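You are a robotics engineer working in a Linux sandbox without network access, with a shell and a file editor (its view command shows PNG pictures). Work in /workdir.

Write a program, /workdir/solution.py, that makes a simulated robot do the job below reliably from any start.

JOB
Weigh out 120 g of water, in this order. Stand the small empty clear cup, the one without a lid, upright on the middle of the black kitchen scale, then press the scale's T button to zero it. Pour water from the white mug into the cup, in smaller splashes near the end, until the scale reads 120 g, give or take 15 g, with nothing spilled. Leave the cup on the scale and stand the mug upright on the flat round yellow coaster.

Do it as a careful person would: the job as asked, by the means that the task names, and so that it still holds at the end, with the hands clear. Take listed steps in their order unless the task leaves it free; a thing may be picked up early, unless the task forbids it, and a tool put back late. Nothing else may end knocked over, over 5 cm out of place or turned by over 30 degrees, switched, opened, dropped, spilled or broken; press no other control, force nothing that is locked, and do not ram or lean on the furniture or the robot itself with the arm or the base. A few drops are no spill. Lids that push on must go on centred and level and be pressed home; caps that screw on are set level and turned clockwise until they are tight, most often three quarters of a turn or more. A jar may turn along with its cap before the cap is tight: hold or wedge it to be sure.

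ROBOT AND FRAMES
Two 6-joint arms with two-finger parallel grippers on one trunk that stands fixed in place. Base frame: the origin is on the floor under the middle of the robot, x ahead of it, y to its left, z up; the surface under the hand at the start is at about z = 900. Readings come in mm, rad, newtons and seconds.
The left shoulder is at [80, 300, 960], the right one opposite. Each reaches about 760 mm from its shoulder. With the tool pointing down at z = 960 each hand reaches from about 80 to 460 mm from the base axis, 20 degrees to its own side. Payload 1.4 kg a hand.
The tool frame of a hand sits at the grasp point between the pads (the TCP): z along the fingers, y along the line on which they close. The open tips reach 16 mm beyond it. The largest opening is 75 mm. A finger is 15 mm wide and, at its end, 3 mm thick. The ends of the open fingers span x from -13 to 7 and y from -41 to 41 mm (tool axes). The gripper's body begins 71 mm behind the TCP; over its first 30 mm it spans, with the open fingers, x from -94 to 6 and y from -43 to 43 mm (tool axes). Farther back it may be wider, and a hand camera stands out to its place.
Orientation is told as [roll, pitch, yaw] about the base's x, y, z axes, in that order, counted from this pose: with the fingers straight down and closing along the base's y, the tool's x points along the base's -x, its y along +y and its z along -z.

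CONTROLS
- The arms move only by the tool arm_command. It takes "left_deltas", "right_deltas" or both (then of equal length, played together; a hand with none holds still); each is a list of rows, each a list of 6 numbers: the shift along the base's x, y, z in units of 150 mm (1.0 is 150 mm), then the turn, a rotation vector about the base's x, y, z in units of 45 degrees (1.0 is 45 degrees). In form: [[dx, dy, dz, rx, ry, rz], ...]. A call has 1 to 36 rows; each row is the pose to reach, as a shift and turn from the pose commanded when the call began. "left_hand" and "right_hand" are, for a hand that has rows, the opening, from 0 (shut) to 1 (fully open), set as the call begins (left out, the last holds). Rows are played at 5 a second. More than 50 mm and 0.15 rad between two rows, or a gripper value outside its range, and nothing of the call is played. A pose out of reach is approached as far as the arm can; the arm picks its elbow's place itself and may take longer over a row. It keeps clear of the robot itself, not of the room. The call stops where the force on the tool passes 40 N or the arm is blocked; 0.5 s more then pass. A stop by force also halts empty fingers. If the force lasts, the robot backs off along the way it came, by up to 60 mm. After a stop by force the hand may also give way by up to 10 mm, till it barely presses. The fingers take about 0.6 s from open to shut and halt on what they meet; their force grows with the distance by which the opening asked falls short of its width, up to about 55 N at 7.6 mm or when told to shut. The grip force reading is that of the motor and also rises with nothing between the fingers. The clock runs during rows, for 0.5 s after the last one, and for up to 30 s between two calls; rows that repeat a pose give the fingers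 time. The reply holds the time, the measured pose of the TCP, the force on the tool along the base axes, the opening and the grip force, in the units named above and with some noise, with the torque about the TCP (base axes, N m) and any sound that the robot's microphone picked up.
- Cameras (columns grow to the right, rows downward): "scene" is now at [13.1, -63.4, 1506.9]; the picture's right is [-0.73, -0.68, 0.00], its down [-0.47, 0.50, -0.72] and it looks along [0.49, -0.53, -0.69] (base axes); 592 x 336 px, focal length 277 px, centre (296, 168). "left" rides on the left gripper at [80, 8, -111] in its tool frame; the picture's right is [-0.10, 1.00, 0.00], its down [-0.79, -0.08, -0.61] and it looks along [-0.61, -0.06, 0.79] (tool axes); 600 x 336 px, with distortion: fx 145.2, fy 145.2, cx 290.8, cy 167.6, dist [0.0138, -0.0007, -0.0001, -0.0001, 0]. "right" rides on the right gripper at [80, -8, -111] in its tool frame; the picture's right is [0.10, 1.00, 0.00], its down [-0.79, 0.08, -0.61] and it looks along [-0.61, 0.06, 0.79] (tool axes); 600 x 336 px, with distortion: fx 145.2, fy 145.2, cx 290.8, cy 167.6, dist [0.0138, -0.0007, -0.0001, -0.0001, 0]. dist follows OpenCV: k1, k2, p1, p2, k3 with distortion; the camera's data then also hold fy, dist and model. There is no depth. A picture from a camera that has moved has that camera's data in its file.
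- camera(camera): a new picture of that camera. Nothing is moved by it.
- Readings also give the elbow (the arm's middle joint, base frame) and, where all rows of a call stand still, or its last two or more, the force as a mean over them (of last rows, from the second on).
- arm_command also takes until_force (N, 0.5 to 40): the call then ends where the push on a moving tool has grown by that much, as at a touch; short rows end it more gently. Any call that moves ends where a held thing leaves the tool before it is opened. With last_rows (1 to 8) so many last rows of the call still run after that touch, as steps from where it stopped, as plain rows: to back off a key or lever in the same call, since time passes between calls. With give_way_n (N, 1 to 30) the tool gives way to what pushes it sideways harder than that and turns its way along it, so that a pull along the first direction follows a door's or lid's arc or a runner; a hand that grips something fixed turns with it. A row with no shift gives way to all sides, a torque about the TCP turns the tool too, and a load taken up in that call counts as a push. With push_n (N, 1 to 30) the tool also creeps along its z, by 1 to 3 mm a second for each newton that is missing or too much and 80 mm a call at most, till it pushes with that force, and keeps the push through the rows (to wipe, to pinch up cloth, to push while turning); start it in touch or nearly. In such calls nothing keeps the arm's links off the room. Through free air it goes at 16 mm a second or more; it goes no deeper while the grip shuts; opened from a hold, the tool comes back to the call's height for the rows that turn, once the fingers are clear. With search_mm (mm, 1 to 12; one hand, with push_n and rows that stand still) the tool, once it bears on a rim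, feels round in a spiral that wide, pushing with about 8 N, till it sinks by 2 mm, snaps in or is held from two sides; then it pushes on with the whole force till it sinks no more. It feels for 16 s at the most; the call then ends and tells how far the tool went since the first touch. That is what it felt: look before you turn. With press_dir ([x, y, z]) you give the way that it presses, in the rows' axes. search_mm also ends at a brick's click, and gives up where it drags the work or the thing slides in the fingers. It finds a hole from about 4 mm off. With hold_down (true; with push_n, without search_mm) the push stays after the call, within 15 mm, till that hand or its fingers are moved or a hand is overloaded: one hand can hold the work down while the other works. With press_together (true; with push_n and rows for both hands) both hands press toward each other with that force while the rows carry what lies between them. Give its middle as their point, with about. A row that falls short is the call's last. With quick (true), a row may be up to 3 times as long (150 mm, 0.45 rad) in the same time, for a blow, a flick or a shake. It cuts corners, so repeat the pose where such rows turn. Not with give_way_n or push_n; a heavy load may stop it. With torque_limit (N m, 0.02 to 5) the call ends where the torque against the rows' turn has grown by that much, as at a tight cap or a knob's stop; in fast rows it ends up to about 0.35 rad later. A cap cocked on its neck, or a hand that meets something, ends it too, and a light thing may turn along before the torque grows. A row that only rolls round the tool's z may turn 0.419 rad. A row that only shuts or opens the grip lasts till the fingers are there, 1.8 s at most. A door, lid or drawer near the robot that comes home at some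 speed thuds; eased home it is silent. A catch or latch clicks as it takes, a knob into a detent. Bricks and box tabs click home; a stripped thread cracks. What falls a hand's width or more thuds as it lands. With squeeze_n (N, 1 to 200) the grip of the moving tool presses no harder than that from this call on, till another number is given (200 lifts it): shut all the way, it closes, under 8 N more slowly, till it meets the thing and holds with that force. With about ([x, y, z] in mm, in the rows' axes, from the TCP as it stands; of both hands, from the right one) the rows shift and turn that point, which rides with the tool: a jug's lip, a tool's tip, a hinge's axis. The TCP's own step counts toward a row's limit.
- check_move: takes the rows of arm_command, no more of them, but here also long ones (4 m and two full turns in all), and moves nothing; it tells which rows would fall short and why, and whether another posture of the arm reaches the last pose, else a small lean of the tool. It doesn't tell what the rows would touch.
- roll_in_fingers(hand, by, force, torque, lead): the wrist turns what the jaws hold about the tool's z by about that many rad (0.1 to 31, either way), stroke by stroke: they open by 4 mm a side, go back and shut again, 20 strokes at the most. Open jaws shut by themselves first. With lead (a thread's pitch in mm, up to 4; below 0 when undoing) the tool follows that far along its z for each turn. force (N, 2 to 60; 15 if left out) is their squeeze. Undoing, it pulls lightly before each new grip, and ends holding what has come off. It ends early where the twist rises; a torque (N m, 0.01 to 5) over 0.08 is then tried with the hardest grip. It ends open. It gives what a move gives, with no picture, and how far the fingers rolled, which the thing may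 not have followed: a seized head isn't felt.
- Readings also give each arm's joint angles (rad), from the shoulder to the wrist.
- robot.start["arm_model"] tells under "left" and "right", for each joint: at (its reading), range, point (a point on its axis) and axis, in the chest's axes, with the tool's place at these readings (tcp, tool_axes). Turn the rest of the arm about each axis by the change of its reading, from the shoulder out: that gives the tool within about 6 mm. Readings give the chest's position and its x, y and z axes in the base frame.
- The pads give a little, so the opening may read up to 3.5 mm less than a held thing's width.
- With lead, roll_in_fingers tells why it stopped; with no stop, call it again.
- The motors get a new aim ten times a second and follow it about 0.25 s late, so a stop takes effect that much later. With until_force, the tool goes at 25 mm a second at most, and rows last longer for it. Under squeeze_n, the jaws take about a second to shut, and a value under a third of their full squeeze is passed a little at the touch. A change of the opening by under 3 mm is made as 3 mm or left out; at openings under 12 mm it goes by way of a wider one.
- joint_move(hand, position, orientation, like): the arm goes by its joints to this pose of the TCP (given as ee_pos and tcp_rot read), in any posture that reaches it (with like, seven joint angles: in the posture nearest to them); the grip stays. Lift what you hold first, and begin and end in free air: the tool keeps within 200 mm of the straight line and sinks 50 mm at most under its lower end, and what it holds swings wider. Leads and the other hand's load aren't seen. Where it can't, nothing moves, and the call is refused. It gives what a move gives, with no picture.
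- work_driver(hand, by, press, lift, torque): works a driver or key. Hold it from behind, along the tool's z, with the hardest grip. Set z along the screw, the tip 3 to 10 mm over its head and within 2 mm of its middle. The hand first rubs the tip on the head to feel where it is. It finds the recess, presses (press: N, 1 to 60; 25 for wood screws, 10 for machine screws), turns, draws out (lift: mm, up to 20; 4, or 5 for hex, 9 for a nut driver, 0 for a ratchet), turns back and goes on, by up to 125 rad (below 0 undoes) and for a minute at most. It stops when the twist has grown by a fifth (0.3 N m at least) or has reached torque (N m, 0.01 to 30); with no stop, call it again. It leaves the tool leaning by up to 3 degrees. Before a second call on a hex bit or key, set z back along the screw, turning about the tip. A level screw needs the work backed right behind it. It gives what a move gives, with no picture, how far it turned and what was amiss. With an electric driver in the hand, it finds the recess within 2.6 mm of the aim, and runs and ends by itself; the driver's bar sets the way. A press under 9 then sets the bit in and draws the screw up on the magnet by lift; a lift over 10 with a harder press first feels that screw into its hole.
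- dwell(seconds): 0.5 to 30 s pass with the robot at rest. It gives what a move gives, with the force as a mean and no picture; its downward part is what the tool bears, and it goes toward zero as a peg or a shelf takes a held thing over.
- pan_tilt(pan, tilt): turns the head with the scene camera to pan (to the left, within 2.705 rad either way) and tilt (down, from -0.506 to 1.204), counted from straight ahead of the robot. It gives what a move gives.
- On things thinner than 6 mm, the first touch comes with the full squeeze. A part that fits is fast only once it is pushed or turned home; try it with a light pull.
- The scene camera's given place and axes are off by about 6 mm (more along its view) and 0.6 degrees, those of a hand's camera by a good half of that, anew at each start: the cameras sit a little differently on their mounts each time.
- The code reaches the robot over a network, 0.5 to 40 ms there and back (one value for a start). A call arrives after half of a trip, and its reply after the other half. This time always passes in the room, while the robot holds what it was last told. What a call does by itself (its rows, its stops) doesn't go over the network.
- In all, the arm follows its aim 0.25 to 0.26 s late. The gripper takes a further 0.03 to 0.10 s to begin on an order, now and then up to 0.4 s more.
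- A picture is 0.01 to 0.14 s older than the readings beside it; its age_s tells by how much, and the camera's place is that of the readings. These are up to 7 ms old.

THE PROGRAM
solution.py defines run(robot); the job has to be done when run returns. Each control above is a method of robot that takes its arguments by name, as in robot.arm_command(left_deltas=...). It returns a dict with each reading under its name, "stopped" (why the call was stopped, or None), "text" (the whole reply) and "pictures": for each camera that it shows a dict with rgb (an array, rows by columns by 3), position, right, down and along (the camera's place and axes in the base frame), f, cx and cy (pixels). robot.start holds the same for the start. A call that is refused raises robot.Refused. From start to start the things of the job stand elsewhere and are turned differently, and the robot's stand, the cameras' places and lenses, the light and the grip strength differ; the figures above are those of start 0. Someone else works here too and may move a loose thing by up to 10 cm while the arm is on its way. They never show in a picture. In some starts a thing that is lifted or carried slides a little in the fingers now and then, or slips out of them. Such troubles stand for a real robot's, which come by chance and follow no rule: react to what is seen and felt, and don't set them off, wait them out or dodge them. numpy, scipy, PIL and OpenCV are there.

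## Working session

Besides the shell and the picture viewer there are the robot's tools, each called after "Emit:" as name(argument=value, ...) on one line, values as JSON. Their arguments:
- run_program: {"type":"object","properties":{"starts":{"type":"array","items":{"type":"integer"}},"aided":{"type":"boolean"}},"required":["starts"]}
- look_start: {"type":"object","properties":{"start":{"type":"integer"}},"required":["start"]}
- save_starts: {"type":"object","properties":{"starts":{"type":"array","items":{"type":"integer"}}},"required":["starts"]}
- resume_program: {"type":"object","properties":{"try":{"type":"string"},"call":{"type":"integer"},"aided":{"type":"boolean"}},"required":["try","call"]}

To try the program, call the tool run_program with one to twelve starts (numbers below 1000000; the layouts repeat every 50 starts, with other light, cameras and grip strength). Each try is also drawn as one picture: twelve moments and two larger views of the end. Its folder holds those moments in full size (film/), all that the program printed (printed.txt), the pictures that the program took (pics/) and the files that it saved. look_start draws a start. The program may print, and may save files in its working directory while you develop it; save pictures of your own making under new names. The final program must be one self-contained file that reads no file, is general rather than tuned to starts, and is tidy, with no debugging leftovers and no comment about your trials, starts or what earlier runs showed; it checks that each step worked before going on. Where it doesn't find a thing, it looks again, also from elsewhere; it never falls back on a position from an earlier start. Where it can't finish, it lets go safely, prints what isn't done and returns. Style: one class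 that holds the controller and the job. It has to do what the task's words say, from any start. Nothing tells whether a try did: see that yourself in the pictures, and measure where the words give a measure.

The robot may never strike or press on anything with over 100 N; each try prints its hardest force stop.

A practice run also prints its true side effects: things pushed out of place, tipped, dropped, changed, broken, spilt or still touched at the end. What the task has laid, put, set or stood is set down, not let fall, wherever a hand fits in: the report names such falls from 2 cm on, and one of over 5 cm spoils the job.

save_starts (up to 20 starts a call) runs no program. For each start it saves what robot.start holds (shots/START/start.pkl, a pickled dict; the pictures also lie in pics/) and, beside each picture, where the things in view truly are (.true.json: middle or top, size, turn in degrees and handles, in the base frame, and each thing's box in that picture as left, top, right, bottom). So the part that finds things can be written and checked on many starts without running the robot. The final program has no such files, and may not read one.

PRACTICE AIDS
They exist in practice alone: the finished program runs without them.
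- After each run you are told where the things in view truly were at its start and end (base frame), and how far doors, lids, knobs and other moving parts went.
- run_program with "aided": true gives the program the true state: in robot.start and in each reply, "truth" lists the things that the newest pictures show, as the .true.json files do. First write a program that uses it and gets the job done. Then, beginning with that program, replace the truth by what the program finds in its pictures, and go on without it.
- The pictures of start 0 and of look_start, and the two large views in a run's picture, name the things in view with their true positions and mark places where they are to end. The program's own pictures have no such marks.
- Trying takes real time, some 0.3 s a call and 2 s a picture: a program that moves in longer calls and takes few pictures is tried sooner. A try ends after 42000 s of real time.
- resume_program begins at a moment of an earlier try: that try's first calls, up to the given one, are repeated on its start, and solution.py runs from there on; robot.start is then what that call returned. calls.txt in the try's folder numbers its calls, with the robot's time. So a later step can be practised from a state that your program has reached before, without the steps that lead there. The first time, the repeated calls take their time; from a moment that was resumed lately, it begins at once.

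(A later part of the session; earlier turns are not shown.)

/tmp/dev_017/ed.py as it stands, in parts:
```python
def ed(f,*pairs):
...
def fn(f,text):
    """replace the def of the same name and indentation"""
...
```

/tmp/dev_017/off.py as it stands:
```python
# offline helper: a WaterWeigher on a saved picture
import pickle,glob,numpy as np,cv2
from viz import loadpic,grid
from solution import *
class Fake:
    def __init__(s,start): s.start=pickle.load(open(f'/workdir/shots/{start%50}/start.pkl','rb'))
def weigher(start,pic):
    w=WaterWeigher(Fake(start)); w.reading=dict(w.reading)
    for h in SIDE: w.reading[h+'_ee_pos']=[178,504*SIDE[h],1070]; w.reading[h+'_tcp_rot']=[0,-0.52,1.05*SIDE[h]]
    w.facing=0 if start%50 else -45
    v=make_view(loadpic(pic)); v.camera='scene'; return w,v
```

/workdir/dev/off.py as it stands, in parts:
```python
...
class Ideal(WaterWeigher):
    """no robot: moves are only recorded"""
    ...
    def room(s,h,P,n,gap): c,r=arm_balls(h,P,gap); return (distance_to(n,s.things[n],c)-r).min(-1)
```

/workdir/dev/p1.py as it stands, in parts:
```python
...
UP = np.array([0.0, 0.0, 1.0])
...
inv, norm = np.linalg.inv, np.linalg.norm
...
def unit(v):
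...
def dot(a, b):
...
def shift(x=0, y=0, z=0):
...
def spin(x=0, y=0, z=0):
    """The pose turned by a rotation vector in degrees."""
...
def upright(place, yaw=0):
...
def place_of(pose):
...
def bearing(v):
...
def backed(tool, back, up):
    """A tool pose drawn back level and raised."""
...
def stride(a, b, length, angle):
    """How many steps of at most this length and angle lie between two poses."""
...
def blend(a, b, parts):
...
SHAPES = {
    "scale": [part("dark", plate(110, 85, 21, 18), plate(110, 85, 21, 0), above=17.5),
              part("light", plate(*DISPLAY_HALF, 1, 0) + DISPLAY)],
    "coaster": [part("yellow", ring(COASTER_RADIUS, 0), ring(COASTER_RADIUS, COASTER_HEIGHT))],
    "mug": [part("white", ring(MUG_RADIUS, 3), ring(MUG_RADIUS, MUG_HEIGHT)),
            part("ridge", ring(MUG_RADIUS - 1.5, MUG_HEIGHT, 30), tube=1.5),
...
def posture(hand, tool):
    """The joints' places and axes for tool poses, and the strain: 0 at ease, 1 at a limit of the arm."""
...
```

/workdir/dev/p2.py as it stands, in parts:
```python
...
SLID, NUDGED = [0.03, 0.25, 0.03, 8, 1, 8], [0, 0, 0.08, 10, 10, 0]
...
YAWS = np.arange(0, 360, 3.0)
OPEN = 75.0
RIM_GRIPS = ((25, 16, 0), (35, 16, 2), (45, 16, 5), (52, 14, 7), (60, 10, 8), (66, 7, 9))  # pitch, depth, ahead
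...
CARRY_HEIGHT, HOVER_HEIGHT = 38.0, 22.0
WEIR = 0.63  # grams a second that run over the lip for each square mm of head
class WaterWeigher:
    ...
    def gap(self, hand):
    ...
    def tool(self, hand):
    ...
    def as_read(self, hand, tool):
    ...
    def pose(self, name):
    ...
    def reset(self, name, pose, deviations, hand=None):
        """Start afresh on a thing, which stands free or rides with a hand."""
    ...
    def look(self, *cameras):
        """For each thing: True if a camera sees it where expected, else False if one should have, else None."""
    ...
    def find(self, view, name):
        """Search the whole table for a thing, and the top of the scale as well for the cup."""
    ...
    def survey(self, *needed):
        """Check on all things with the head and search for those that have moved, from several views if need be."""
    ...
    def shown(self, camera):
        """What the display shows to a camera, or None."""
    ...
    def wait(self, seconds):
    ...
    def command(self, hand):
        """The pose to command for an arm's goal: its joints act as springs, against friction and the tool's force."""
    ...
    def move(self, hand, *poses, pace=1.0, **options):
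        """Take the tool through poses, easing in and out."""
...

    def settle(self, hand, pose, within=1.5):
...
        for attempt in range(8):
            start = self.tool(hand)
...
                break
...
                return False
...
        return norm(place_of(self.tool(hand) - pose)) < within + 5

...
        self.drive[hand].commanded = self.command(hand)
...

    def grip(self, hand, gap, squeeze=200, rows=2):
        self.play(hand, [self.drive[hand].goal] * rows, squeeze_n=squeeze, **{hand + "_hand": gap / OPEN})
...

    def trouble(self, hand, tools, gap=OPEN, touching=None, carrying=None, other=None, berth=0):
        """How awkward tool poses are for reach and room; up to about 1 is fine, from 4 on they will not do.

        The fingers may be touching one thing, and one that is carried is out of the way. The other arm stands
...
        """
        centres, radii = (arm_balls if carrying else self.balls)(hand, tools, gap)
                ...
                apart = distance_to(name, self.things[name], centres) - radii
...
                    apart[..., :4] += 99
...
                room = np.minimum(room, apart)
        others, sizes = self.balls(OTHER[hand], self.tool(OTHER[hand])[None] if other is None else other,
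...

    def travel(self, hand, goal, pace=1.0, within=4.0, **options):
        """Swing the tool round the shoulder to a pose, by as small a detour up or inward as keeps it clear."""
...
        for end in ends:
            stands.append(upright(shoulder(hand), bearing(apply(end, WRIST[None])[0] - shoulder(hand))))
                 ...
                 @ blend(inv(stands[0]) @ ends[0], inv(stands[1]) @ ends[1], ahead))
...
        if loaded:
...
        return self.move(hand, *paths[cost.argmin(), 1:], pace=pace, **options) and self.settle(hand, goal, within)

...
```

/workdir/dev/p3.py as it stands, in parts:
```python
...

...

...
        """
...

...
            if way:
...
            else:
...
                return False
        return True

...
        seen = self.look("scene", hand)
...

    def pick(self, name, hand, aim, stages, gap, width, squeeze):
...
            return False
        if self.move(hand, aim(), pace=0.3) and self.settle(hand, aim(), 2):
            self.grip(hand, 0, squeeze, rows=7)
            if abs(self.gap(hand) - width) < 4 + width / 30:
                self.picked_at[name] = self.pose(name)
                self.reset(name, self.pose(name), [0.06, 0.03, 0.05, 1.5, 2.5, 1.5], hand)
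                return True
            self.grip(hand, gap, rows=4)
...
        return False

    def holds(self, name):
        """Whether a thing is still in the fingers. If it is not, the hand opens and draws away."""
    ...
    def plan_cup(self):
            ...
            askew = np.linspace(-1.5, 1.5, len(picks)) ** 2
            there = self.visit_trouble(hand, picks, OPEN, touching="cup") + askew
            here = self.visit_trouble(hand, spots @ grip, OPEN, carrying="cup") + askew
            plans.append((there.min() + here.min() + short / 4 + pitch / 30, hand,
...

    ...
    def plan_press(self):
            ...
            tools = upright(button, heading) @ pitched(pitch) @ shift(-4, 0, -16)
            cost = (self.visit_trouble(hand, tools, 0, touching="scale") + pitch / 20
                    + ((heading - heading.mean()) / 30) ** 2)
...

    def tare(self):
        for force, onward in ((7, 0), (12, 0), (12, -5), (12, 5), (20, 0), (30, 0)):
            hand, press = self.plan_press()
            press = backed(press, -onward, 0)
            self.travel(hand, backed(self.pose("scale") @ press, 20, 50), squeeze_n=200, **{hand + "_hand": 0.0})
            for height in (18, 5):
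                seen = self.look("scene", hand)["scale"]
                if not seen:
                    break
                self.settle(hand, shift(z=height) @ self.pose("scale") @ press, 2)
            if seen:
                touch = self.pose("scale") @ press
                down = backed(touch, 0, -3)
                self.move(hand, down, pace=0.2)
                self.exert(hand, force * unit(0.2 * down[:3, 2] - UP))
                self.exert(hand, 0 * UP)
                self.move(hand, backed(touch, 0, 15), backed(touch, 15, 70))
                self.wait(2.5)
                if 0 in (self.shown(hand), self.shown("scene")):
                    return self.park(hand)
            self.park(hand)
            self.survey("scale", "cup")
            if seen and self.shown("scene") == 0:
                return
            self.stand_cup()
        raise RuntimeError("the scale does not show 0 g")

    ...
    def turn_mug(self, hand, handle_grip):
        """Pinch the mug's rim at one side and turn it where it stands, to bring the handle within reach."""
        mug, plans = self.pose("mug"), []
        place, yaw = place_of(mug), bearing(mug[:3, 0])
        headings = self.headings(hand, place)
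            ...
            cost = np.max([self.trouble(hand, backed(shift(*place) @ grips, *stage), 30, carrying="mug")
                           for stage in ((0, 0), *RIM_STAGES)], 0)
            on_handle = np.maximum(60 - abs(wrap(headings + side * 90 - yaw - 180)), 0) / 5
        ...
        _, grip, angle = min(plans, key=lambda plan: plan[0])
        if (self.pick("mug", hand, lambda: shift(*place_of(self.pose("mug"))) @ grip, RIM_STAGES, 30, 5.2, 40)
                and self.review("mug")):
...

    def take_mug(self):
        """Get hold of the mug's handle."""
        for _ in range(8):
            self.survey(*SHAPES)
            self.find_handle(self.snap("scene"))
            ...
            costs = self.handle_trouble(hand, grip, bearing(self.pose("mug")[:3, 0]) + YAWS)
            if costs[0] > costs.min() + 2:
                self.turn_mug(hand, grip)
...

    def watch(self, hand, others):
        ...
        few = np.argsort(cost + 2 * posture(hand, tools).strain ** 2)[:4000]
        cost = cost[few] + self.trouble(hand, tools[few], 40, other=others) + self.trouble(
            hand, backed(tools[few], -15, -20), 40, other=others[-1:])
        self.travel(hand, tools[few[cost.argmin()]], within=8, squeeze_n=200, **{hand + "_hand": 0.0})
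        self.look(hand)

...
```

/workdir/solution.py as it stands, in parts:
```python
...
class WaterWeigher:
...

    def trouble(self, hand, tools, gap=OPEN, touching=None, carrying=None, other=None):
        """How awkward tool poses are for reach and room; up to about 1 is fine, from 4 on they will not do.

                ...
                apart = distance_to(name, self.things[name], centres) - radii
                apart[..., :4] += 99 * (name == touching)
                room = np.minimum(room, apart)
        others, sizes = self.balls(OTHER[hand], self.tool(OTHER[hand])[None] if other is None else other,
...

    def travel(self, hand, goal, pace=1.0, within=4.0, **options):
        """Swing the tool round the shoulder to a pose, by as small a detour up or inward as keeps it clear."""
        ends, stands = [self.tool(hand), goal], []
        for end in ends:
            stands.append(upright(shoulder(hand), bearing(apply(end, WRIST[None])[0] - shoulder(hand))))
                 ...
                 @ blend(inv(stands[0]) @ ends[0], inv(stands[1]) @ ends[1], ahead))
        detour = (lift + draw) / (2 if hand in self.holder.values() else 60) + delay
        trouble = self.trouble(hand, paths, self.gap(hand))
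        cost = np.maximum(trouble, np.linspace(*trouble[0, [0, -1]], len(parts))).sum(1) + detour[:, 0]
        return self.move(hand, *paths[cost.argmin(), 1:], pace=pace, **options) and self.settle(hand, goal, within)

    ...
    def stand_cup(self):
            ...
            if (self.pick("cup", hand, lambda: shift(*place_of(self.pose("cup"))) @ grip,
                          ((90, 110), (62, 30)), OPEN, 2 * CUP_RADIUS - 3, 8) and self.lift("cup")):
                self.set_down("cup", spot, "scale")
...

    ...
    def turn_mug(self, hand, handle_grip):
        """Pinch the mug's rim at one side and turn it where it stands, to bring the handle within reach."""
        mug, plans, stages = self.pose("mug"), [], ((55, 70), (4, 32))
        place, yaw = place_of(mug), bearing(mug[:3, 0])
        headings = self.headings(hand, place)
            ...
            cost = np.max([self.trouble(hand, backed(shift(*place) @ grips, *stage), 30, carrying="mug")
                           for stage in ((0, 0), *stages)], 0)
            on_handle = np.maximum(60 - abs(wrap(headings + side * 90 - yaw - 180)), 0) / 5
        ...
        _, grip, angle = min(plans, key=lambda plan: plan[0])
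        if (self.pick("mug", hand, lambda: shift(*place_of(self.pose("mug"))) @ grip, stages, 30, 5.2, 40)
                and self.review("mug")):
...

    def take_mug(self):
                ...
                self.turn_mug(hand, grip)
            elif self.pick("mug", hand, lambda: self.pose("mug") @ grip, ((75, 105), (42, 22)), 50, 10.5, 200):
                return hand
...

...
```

```bash
cd /workdir && mkdir -p bak && cp dev/p?.py bak/ && ./py - <<'E'
from ed import *
fn('p2','''
    def settle(self, hand, pose, within=1.5):
        """Work off what the soft joints leave between the tool and a pose, but do not press on what is in the way."""
        unmet = np.zeros(3)
        for attempt in range(8):
            start = self.tool(hand)
            if stride(start, pose, 1, 0.01) < within + 0.75 * max(attempt - 2, 0) or norm(unmet) > 14:
                break
            if not self.urge(hand, blend(start, pose, 0.25 if attempt else 0.1), pose):
                return False
            asked, made = 0.8 * place_of(pose - start), place_of(self.tool(hand) - start)
            unmet = (unmet + asked - made) * (dot(asked, made) < 0.3 * dot(asked, asked))
        if norm(unmet) > 10:
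            self.urge(hand, shift(*unmet) @ pose, pose)
        return norm(place_of(self.tool(hand) - pose)) < within + 5

    def urge(self, hand, start, pose):
        """Add the step from a start to a pose to what the arm is commanded."""
        self.drive[hand].goal = self.as_read(hand, start)
        self.drive[hand].commanded = self.command(hand)
        return self.move(hand, pose, pace=0.4)
''')
ed('p2','''touching=None, carrying=None, other=None):''','''touching=None, carrying=None, other=None, berth=0):''',
'''        still, or goes through the given tool poses.
''','''        still, or goes through the given tool poses. Berth is extra room to give to the things that could tip.
''',
'''                apart[..., :4] += 99 * (name == touching)
''','''                if name == touching:
                    apart[..., :4] += 99
                elif name in TALL:
                    apart -= berth
''',
'''YAWS = np.arange''','''TALL = ("cup", "mug")
YAWS = np.arange''',
'''        ends, stands = [self.tool(hand), goal], []
''','''        loaded = hand in self.holder.values()
        ends, stands = [self.tool(hand), backed(goal, 0, 0 if loaded else 12)], []
''',
'''        detour = (lift + draw) / (2 if hand in self.holder.values() else 60) + delay
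        trouble = self.trouble(hand, paths, self.gap(hand))
        cost = np.maximum(trouble, np.linspace(*trouble[0, [0, -1]], len(parts))).sum(1) + detour[:, 0]
''','''        trouble = self.trouble(hand, paths, self.gap(hand), berth=0 if loaded else 30)
        if loaded:
            trouble = np.maximum(trouble, np.linspace(*trouble[0, [0, -1]], len(parts)))
        cost = trouble.sum(1, keepdims=True) + (lift + draw) / (2 if loaded else 60) + delay
''')
fn('p3','''
    def pick(self, name, hand, aim, stages, gap, width, squeeze):
        """Close in on a thing and grip it; aim gives the pose to grip in."""
        if not self.close_in(name, hand, aim, stages, gap):
            return False
        if self.move(hand, aim(), pace=0.3) and self.settle(hand, aim(), 2):
            self.grip(hand, 0, squeeze, rows=7)
            if abs(self.gap(hand) - width) < 4 + width / 30:
                self.picked_at[name] = self.pose(name)
                self.reset(name, self.pose(name), [0.06, 0.03, 0.05, 1.5, 2.5, 1.5], hand)
                return True
            self.grip(hand, gap, rows=4)
        self.move(hand, *(backed(self.tool(hand), *stage) for stage in stages[::-1]), pace=0.5)
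        return False
''')
ed('p3','''    def pick(self, name,''','''    def close_in(self, name, hand, aim, stages, gap):
        """Come up to the pose that aim gives by stages (back, up), skipping the first ones if they are awkward.

        The hand looks at each stage, and goes back the way it came if the thing is gone or something is in the way.
        """
        def trouble_at(stage):
            return self.trouble(hand, backed(aim(), *stage), gap, touching=name)

        costs, way = np.array([trouble_at(stage) for stage in stages]), []
        for stage in stages[np.argmax(costs < costs[-1] + 3):]:
            if way:
                self.move(hand, backed(aim(), *stage), pace=0.6)
            else:
                self.travel(hand, backed(aim(), *stage), within=8, squeeze_n=200, **{hand + "_hand": gap / OPEN})
            way.append(self.tool(hand))
            if not (self.look_out(hand, name) and max(trouble_at((0, 0)), trouble_at(stages[-1])) < 12
                    and self.settle(hand, backed(aim(), *stage), 1.5 if stage == stages[-1] else 6)):
                self.move(hand, *way[::-1], backed(way[0], 0, 20), pace=0.6)
                return False
        return True

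    def look_out(self, hand, name):
        """Whether the thing that a hand goes for is where expected. Others that have been moved are found again."""
        seen = self.look("scene", hand)
        for other in TALL:
            if other != name and seen[other] is False and other not in self.holder:
                self.find(self.views["scene"], other)
        return seen[name]

    def pick(self, name,''',
'''((90, 110), (62, 30))''','''CUP_STAGES''',
'''((75, 105), (42, 22))''','''HANDLE_STAGES''',
'''        mug, plans, stages = self.pose("mug"), [], ((55, 70), (4, 32))
''','''        mug, plans = self.pose("mug"), []
''',
'''for stage in ((0, 0), *stages)]''','''for stage in ((0, 0), *RIM_STAGES)]''',
'''@ grip, stages, 30, 5.2, 40)''','''@ grip, RIM_STAGES, 30, 5.2, 40)''')
ed('p2','''CARRY_HEIGHT, HOVER''','''CUP_STAGES = ((90, 110), (81, 83), (72, 56), (62, 30))  # back, up
RIM_STAGES = ((55, 70), (30, 51), (4, 32))
HANDLE_STAGES = ((75, 105), (60, 75), (50, 48), (42, 22))
BUTTON_STAGES = ((20, 125), (20, 88), (20, 50), (0, 18), (0, 5))
CARRY_HEIGHT, HOVER''')
E
grep -h -E 'look|settle' runs/020_start1{08,12,26}/printed.txt | cut -c1-190 | awk 'NR<=12 || (NR>=30&&NR<=42)'
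```

```text
 11  19.2   look S sc+100/0 co+100/0 mu+91/0 cu+96/0   E  cup[0 2 0] mug[ 2 -2  0] yaw+2
 16  26.1   look S sc+100/0 co+100/0 mu+91/0 cu+100/0 |L f52[-0.5 -0.3 -1.8] sc+96/1 co+55/0 mu+62/0 cu+83/1   E  cup[-1  1  0] mug[ 2 -2  0] yaw+1
 19  28.4   look S sc+100/0 co+100/0 mu+91/0 cu+95/0 |L f55[-0.3  0.4 -4.1] sc+100/0 co-38/0 mu-50/0 cu+71/0   E  cup[-1  1  0] mug[ 2 -2  0] yaw+1
 27  37.0   look L sc+100/0 co-50/0 cu+74/0 |S sc+100/0 co+100/0 mu+88/0 cu+46/0 |R f40[ 0.3 -1.3 -2. ] co-50/1 mu+97/1   E  cup[-4  2 -1] tilt 2.7/0 mug[ 2 -2  0] yaw+2
 32  41.8   look L sc+98/0 co+57/0 mu-42/1 cu+83/0 |S co+100/0 mu+88/0 cu+100/0 |R f40[ 0.2 -0.9 -3.3] co?52/0 mu+100/0   E  cup[0 2 1] tilt 0.7/2 mug[ 2 -2  0] yaw+2
 44  62.9   look S co+100/0 mu+92/0 |L sc+98/0 mu+64/1 cu+75/0   E  cup[2 1 0] mug[ 2 -2  0] yaw+1
 50  68.2   look S co+100/0 mu+86/0 |L sc+100/1 mu+74/1 cu+57/0   E  cup[2 1 0] mug[ 2 -2  0] yaw+1
 68  93.1   look S sc+100/0 co+100/0 mu+100/0 cu+81/0 |R f39[ 0.3 -0.7 -3.6] sc+80/0 co+87/1 mu+91/0   E  cup[2 1 0] mug[ 2 -2  0] yaw+2
 71  95.0   look S sc+100/0 co+100/0 mu+85/0 cu+77/0 |R f40[ 0.4 -0.7 -3.9] co-44/0 mu+81/1   E  cup[3 1 0] mug[ 2 -2  0] yaw+2
 78 100.8   look R co-48/0 mu+87/0 |S sc+100/0 co+100/0 mu+81/0 cu+75/0 |L   E  cup[3 1 0] mug[ 1 -2  1] tilt 2.8/1 yaw+2
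 89 126.0   look S sc+100/0 co+98/0 mu?7/0 cu+71/0 |R f52[ 0.4 -0.8 -3.1] sc+77/0 co+86/0 mu+92/0 cu+52/0   E  cup[ 2  1 -1] mug[ 0 -2  0] yaw+0
 92 128.3   look S sc+100/0 co+100/0 ~ mu-59/0 cu+73/0 |R f50[ 0.4 -0.8 -3.4] sc-43/0 co-45/0 mu+88/0 cu+63/0   E  cup[ 2  1 -1] mug[-2 -3  0] yaw-2
 61  80.7   look S co+100/0 mu+98/0 |L sc+100/1 mu+57/0 cu+56/0   E  cup[0 1 0] mug[ 1 -2  0] yaw+2
 79 105.6   look S sc+100/0 mu+100/0 cu+79/0 |R f59[ 1.   0.4 -1.3] sc+91/2 mu+88/2 cu+50/1   E  cup[1 0 0] mug[ 1 -2  0] yaw+2
 84 109.7   look S sc+100/0 mu+84/0 cu+81/0 |R f50[ 0.9  0.6 -1.7] sc+80/0 mu+77/0 cu+49/0   E  cup[1 0 0] mug[ 1 -2  0] yaw+1
 91 115.2   look R sc+63/0 mu+92/0 cu-33/0 |S sc+100/0 co?16/0 mu+96/0 cu+84/0 |L   E  cup[2 0 0] mug[ 1 -2 -1] tilt 0.9/0 yaw+1
102 140.5   look S sc+100/0 co+100/0 mu+95/0 cu+81/0 |R f59[ 0.9  0.6 -1.7] sc+81/0 co+90/0 mu+86/1 cu+50/0   E  cup[1 0 0] mug[ 0 -2  0] yaw+0
105 142.7   look S sc+100/0 co+100/0 mu+90/0 cu+83/0 |R f60[ 1.   0.7 -2.1] sc-47/0 co+85/0 mu+69/0 cu+57/0   E  cup[2 0 0] mug[ 0 -3  0] yaw+0
112 154.1   look L sc+100/0 co+59/0 cu+66/0   E  cup[1 0 0] mug[ 0 -3  0] tilt 0.0/0 yaw+1
121 159.9   look R sc+69/0 co+90/0 mu+71/0 cu+65/0 |S sc+100/0 co+100/0 mu+90/1 cu+79/0 |L sc+100/0 co+55/0 cu+56/0   E  cup[ 1  0 -1] mug[-2 -3  1] tilt 6.0/10 yaw+0
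126 165.0   look R sc-46/6 co+100/0 mu+95/0 cu+82/0 |S sc+100/0 mu+91/0 cu+88/0 |L sc+83/0 co+55/0 mu+67/0 cu+50/0   E  cup[1 0 0] mug[ 1 -1  0] tilt 2.3/5 yaw+0
131 169.6   look R sc+72/1 mu+63/0 cu+58/0 |S sc+100/0 mu+100/1 cu+86/0 |L sc+84/0 co+55/0 mu+52/0 cu+56/0   E  cup[ 1  0 -1] mug[-1  0  2] tilt 39.6/39
142 180.9   look R sc-59/1 mu+65/0 cu+66/0 |S sc+100/0 co+96/0 mu+89/1 cu+100/0 |L sc+83/0 co+59/0 mu-33/0 cu+64/0   E  cup[ 0  0 -1] mug[-1 -1  3] tilt 54.8/55
153 189.4   look R sc+65/1 mu+57/0 cu+52/0 |S sc+100/0 co+96/0 mu+87/0 cu+96/0 |L sc+83/0 co+57/0 mu-29/0 cu+67/0   E  cup[ 0  0 -1] mug[0 0 2] tilt 57.0/58
171 212.5   look R sc-28/1 co+63/0 mu+82/0 cu+45/0 |S sc+100/0 co+100/0 mu+82/0 cu+79/0 |L sc+83/0 co-50/0 mu+53/1 cu+67/0   E  cup[-1  0 -1] mug[ 1 -1  0] tilt 0.8/3 yaw+0
```

```bash
cd /workdir && grep -c close_in dev/p3.py && ./py - <<'E'
from ed import *
fn('p3','''
    def close_in(self, name, hand, aim, stages, gap):
        """Come up to the pose that aim gives by stages (back, up), skipping the first ones if they are awkward.

        The hand looks at each stage, and goes back the way it came if the thing is gone or something is in the way.
        """
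        def trouble_at(stage):
            return self.trouble(hand, backed(aim(), *stage), gap, touching=name)

        costs, way = np.array([trouble_at(stage) for stage in stages]), []
        for stage in stages[np.argmax(costs < costs[-1] + 3):]:
            pose = backed(aim(), *stage)
            if way:
                arrived = self.move(hand, pose, pace=0.6)
            else:
                arrived = self.travel(hand, pose, within=8, squeeze_n=200, **{hand + "_hand": gap / OPEN})
            way.append(self.tool(hand))
            if not (arrived and self.look_out(hand, name) and max(trouble_at((0, 0)), trouble_at(stages[-1])) < 12
                    and self.settle(hand, backed(aim(), *stage), 1.5 if stage == stages[-1] else 6)):
                self.move(hand, *way[::-1], backed(way[0], 0, 20), pace=0.6)
                return False
        return True
''')
fn('p3','''
    def tare(self):
        for force, onward in ((7, 0), (12, 0), (12, -5), (12, 5), (20, 0), (30, 0)):
            hand, press = self.plan_press()
            press = backed(press, -onward, 0)
            self.travel(hand, backed(self.pose("scale") @ press, 20, 110), within=12, squeeze_n=200,
                        **{hand + "_hand": 0.0})
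            self.look_out(hand, "scale")
            there = self.close_in("scale", hand, lambda: self.pose("scale") @ press, BUTTON_STAGES, 0)
            if there:
                touch = self.pose("scale") @ press
                self.settle(hand, backed(touch, 0, 5), 2)
                self.move(hand, backed(touch, 0, -3), pace=0.2)
                self.exert(hand, force * unit(0.2 * touch[:3, 2] - UP))
                self.exert(hand, 0 * UP)
                self.move(hand, backed(touch, 0, 15), backed(touch, 15, 70))
                self.wait(2.5)
                if 0 in (self.shown(hand), self.shown("scene")):
                    return self.park(hand)
            self.park(hand)
            self.survey("scale", "cup")
            if there and self.shown("scene") == 0:
                return
            self.stand_cup()
        raise RuntimeError("the scale does not show 0 g")
''')
ed('p2','((20, 125), (20, 88), (20, 50), (0, 18), (0, 5))','((20, 50), (0, 18))')
ed('p3','''tools, 0, touching="scale") + pitch / 20''','''tools, 0, touching="scale", berth=15) + pitch / 20''',
'''        cost = cost[few] + self.trouble(hand, tools[few], 40, other=others) + self.trouble(
            hand, backed(tools[few], -15, -20), 40, other=others[-1:])
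''','''        cost = (cost[few] + self.trouble(hand, tools[few], 40, other=others, berth=20)
                + self.trouble(hand, backed(tools[few], -15, -20), 40, other=others[-1:]))
''',
'''picks, OPEN, touching="cup")''','''picks, OPEN, touching="cup", berth=8)''',
'''spots @ grip, OPEN, carrying="cup")''','''spots @ grip, OPEN, carrying="cup", berth=8)''',
'''        for _ in range(8):
            self.survey(*SHAPES)''','''        for attempt in range(8):
            self.survey(*SHAPES)''',
'''costs.min() + 2:''','''costs.min() + (2 if attempt < 3 else 0.5):''')
E
./build final
cat > dev/clear.py <<'E'
from off import *
import sys
def minroom(w,h,skip=()):
    P=np.concatenate([np.array([blend(a,b,t) for a,b in zip(p,p[1:]) for t in (0,.5,1)]) for p in w.paths]); w.paths=[]
    return ' '.join('%s%3d'%(n[0],min(99,w.room(h,P,n,w.gaps[h]).min())) for n in TALL if n not in skip)+' s%.1f'%posture(h,P).strain.max()
for L in (map(int,sys.argv[1:]) if sys.argv[1:] else range(50)):
    try: w=Ideal(L)
    except Exception: continue
    w.look_out=lambda *a:True
    out='%2d'%L; ps=w.paths
    h,grip,spot=w.plan_cup(); w.paths=[]
    ok=w.close_in('cup',h,lambda: shift(*place_of(w.pose('cup')))@grip,CUP_STAGES,OPEN); n=len(w.paths)
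    out+=' | cup %s %d%d %s'%(h[0],ok,n,minroom(w,h))
    w.tools[h]=shift(*place_of(w.pose('cup')))@grip; w.reset('cup',upright(place_of(w.pose('cup')),bearing(grip[:3,2])),[0]*6,h)
    w.move(h,backed(w.tools[h],0,38)); w.travel(h,w.tool_for('cup',w.pose('scale')@spot@shift(z=22))); w.move(h,w.tool_for('cup',w.pose('scale')@spot))
    w.reset('cup',w.pose('scale')@spot,[0]*6); w.move(h,backed(w.tools[h],55,25)); w.move(h,backed(w.tools[h],25,35))
    out+=' > '+minroom(w,h,['cup']); w.park(h); out+=' > '+minroom(w,h)
    h,press=w.plan_press(); w.travel(h,backed(w.pose('scale')@press,20,110)); w.gaps[h]=0
    ok=w.close_in('scale',h,lambda:w.pose('scale')@press,BUTTON_STAGES,0); t=w.pose('scale')@press; w.move(h,t,backed(t,15,70)); w.park(h)
    out+=' | T %s %d %s'%(h[0],ok,minroom(w,h))
    h,grip=w.plan_handle(); yaws=bearing(w.pose('mug')[:3,0])+YAWS; c=w.handle_trouble(h,grip,yaws); turned=c[0]>c.min()+2
    if turned: w.things['mug']=upright(place_of(w.pose('mug')),yaws[c.argmin()])
    w.gaps[h]=50; ok=w.close_in('mug',h,lambda:w.pose('mug')@grip,HANDLE_STAGES,50); n=len(w.paths)
    print(out+' | mug %s%s %d%d %s'%(h[0],'t' if turned else ' ',ok,n,minroom(w,h)))
E
./py dev/clear.py
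```

```text
2
1411 solution.py
 0 | cup r 14 c 22 m 69 s0.0 > m 99 s0.0 > c 41 m 40 s0.3 | T r 1 c 29 m 39 s0.3 | mug r  14 c 99 m 25 s0.6
 1 | cup l 14 c 22 m 99 s0.0 > m 99 s0.0 > c 41 m 99 s0.1 | T l 1 c 29 m 64 s1.3 | mug rt 14 c 99 m 25 s0.1
 2 | cup l 14 c 22 m 99 s0.0 > m 99 s0.0 > c 42 m 99 s0.1 | T l 1 c 33 m 57 s1.0 | mug rt 14 c 99 m 25 s0.1
 4 | cup l 14 c 22 m 99 s0.0 > m 99 s0.0 > c 41 m 99 s0.1 | T l 1 c 29 m 99 s1.3 | mug r  14 c 99 m 25 s0.0
 5 | cup l 14 c 22 m 99 s0.0 > m 99 s0.0 > c 42 m 99 s0.1 | T l 1 c 33 m 99 s1.0 | mug rt 14 c 99 m 25 s0.0
 6 | cup l 14 c 22 m 99 s0.0 > m 99 s0.0 > c 41 m 99 s0.1 | T l 1 c 29 m 89 s1.3 | mug r  14 c 99 m 25 s0.1
 8 | cup l 14 c 22 m 99 s0.0 > m 99 s0.0 > c 41 m 99 s0.1 | T l 1 c 29 m 99 s1.3 | mug rt 14 c 99 m 25 s0.1
 9 | cup l 14 c 22 m 99 s0.0 > m 99 s0.0 > c 41 m 99 s0.1 | T l 1 c 29 m 99 s1.3 | mug rt 14 c 99 m 25 s0.0
10 | cup l 14 c 22 m 99 s0.0 > m 99 s0.0 > c 41 m 99 s0.1 | T r 1 c 32 m 42 s0.9 | mug rt 14 c 99 m 25 s0.0
11 | cup l 14 c 22 m 99 s0.0 > m 99 s0.0 > c 41 m 99 s0.1 | T l 1 c 29 m 99 s1.3 | mug rt 14 c 99 m 25 s0.0
13 | cup l 14 c 22 m 99 s0.0 > m 99 s0.0 > c 41 m 99 s0.1 | T l 1 c 29 m 99 s1.3 | mug r  14 c 99 m 25 s0.0
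15 | cup l 14 c 22 m 99 s0.0 > m 99 s0.0 > c 41 m 99 s0.1 | T r 1 c 29 m 47 s1.6 | mug r  13 c 99 m 25 s1.1
16 | cup l 14 c 22 m 99 s0.0 > m 99 s0.0 > c 41 m 99 s0.1 | T r 1 c 32 m 42 s0.9 | mug r  14 c 99 m 25 s0.1
17 | cup l 14 c 22 m 99 s0.0 > m 76 s0.2 > c 46 m 99 s0.1 | T l 1 c 46 m 35 s1.0 | mug rt 14 c 99 m 25 s0.0
18 | cup l 14 c 22 m 99 s0.0 > m 99 s0.0 > c 41 m 99 s0.1 | T l 1 c 29 m 99 s1.3 | mug rt 14 c 99 m 25 s0.1
20 | cup l 14 c 22 m 99 s0.0 > m 99 s0.0 > c 41 m 99 s0.1 | T l 1 c 29 m 99 s1.3 | mug rt 14 c 99 m 25 s0.1
21 | cup l 14 c 22 m 99 s0.0 > m 84 s0.0 > c 42 m 99 s0.1 | T l 1 c 44 m 27 s0.1 | mug r  13 c 99 m 25 s0.7
22 | cup l 14 c 22 m 99 s0.0 > m 99 s0.0 > c 41 m 99 s0.1 | T r 1 c 32 m 58 s0.9 | mug r  14 c 99 m 25 s0.0
23 | cup l 14 c 22 m 99 s0.0 > m 98 s0.0 > c 41 m 99 s0.1 | T r 1 c 32 m 45 s0.9 | mug rt 14 c 99 m 25 s0.2
24 | cup l 14 c 22 m 99 s0.0 > m 99 s0.0 > c 41 m 99 s0.1 | T l 1 c 29 m 99 s1.3 | mug rt 14 c 99 m 25 s0.0
25 | cup l 14 c 22 m 99 s0.0 > m 99 s0.0 > c 41 m 99 s0.1 | T r 1 c 33 m 36 s0.5 | mug r  14 c 99 m 25 s0.4
26 | cup l 14 c 22 m 99 s0.0 > m 98 s0.2 > c 46 m 99 s0.1 | T r 1 c 31 m 27 s1.7 | mug r  14 c 99 m 25 s0.1
27 | cup l 14 c 22 m 99 s0.0 > m 99 s0.0 > c 41 m 99 s0.1 | T l 1 c 29 m 99 s1.3 | mug rt 14 c 99 m 25 s0.1
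28 | cup l 14 c 22 m 99 s0.0 > m 99 s0.0 > c 42 m 99 s0.1 | T l 1 c 33 m 64 s1.0 | mug rt 14 c 99 m 25 s0.0
29 | cup l 14 c 22 m 99 s0.0 > m 99 s0.1 > c 42 m 99 s0.1 | T l 1 c 42 m 99 s0.9 | mug rt 14 c 99 m 25 s0.0
30 | cup l 14 c 22 m 99 s0.0 > m 99 s0.0 > c 41 m 99 s0.1 | T l 1 c 29 m 99 s1.3 | mug rt 14 c 99 m 25 s0.0
31 | cup l 14 c 22 m 99 s0.0 > m 99 s0.0 > c 41 m 99 s0.1 | T l 1 c 29 m 99 s1.3 | mug rt 14 c 99 m 25 s0.0
32 | cup l 14 c 22 m 99 s0.0 > m 99 s0.1 > c 42 m 99 s0.1 | T l 1 c 42 m 99 s0.9 | mug r  14 c 99 m 25 s0.0
33 | cup l 14 c 22 m 99 s0.0 > m 99 s0.0 > c 41 m 99 s0.1 | T r 1 c 32 m 47 s0.9 | mug rt 14 c 99 m 25 s0.1
34 | cup l 14 c 22 m 99 s0.0 > m 99 s0.2 > c 46 m 99 s0.1 | T r 1 c 31 m 55 s1.7 | mug rt 14 c 99 m 25 s0.1
35 | cup l 14 c 22 m 99 s0.0 > m 99 s0.0 > c 41 m 99 s0.1 | T r 1 c 29 m 48 s1.6 | mug rt 14 c 99 m 25 s0.1
36 | cup l 14 c 22 m 99 s0.0 > m 99 s0.0 > c 41 m 99 s0.1 | T l 1 c 28 m 99 s0.8 | mug rt 14 c 99 m 25 s0.1
37 | cup l 14 c 22 m 99 s0.0 > m 86 s0.0 > c 41 m 99 s0.1 | T l 1 c 38 m 29 s0.1 | mug r  14 c 99 m 25 s0.0
39 | cup l 14 c 22 m 99 s0.0 > m 99 s0.0 > c 42 m 99 s0.1 | T r 1 c 46 m 53 s1.1 | mug rt 14 c 99 m 25 s0.0
40 | cup l 14 c 22 m 99 s0.0 > m 65 s0.1 > c 42 m 99 s0.1 | T l 1 c 42 m 37 s0.9 | mug r  14 c 99 m 25 s0.4
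41 | cup l 14 c 22 m 99 s0.0 > m 99 s0.0 > c 42 m 99 s0.1 | T l 1 c 33 m 84 s1.0 | mug rt 14 c 99 m 25 s0.0
42 | cup l 14 c 26 m 99 s0.0 > m 64 s1.2 > c 57 m 99 s0.1 | T r 1 c 67 m 26 s0.8 | mug r  14 c 99 m 25 s0.0
43 | cup l 14 c 22 m 99 s0.0 > m 99 s0.4 > c 46 m 99 s0.1 | T r 1 c 56 m 48 s1.1 | mug rt 14 c 99 m 25 s0.0
45 | cup l 14 c 22 m 99 s0.0 > m 99 s0.0 > c 41 m 99 s0.1 | T r 1 c 32 m 47 s0.9 | mug rt 14 c 99 m 25 s0.1
46 | cup l 14 c 22 m 99 s0.0 > m 99 s0.0 > c 42 m 99 s0.1 | T l 1 c 33 m 99 s1.0 | mug r  14 c 99 m 25 s0.0
47 | cup l 14 c 22 m 99 s0.0 > m 99 s0.0 > c 41 m 99 s0.1 | T l 1 c 29 m 99 s1.3 | mug rt 14 c 99 m 25 s0.1
48 | cup l 14 c 22 m 99 s0.0 > m 99 s0.0 > c 41 m 99 s0.1 | T r 1 c 29 m 39 s1.6 | mug rt 14 c 99 m 25 s0.1
```

```bash
cd /workdir && ./py - <<'E'
from ed import *
ed('p3','''            self.travel(hand, backed(self.pose("scale") @ press, 20, 110), within=12, squeeze_n=200,
                        **{hand + "_hand": 0.0})
''','''            self.travel(hand, backed(self.pose("scale") @ press @ spin(y=-18), 25, 110), within=12, squeeze_n=200,
                        **{hand + "_hand": 0.0})
''')
E
sed -i "s/@press,20,110/@press@spin(y=-18),25,110/" dev/clear.py; ./build final; ./py dev/clear.py 0 1 2 10 15 17 21 23 25 26 34 37 39 42 43 48 | cut -d'|' -f1,3; ./build dev
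```

```text
1411 solution.py
 0 | T r 1 c 29 m 47 s0.1 
 1 | T l 1 c 29 m 64 s0.4 
 2 | T l 1 c 33 m 57 s0.4 
10 | T r 1 c 32 m 42 s0.1 
15 | T r 1 c 29 m 47 s0.7 
17 | T l 1 c 46 m 35 s0.5 
21 | T l 1 c 44 m 27 s0.1 
23 | T r 1 c 32 m 46 s0.7 
25 | T r 1 c 33 m 36 s0.5 
26 | T r 1 c 31 m 27 s0.5 
34 | T r 1 c 31 m 53 s0.5 
37 | T l 1 c 38 m 29 s0.1 
39 | T r 1 c 46 m 54 s0.6 
42 | T r 1 c 67 m 26 s0.7 
43 | T r 1 c 56 m 48 s0.5 
48 | T r 1 c 29 m 39 s0.7 
1500 solution.py
```

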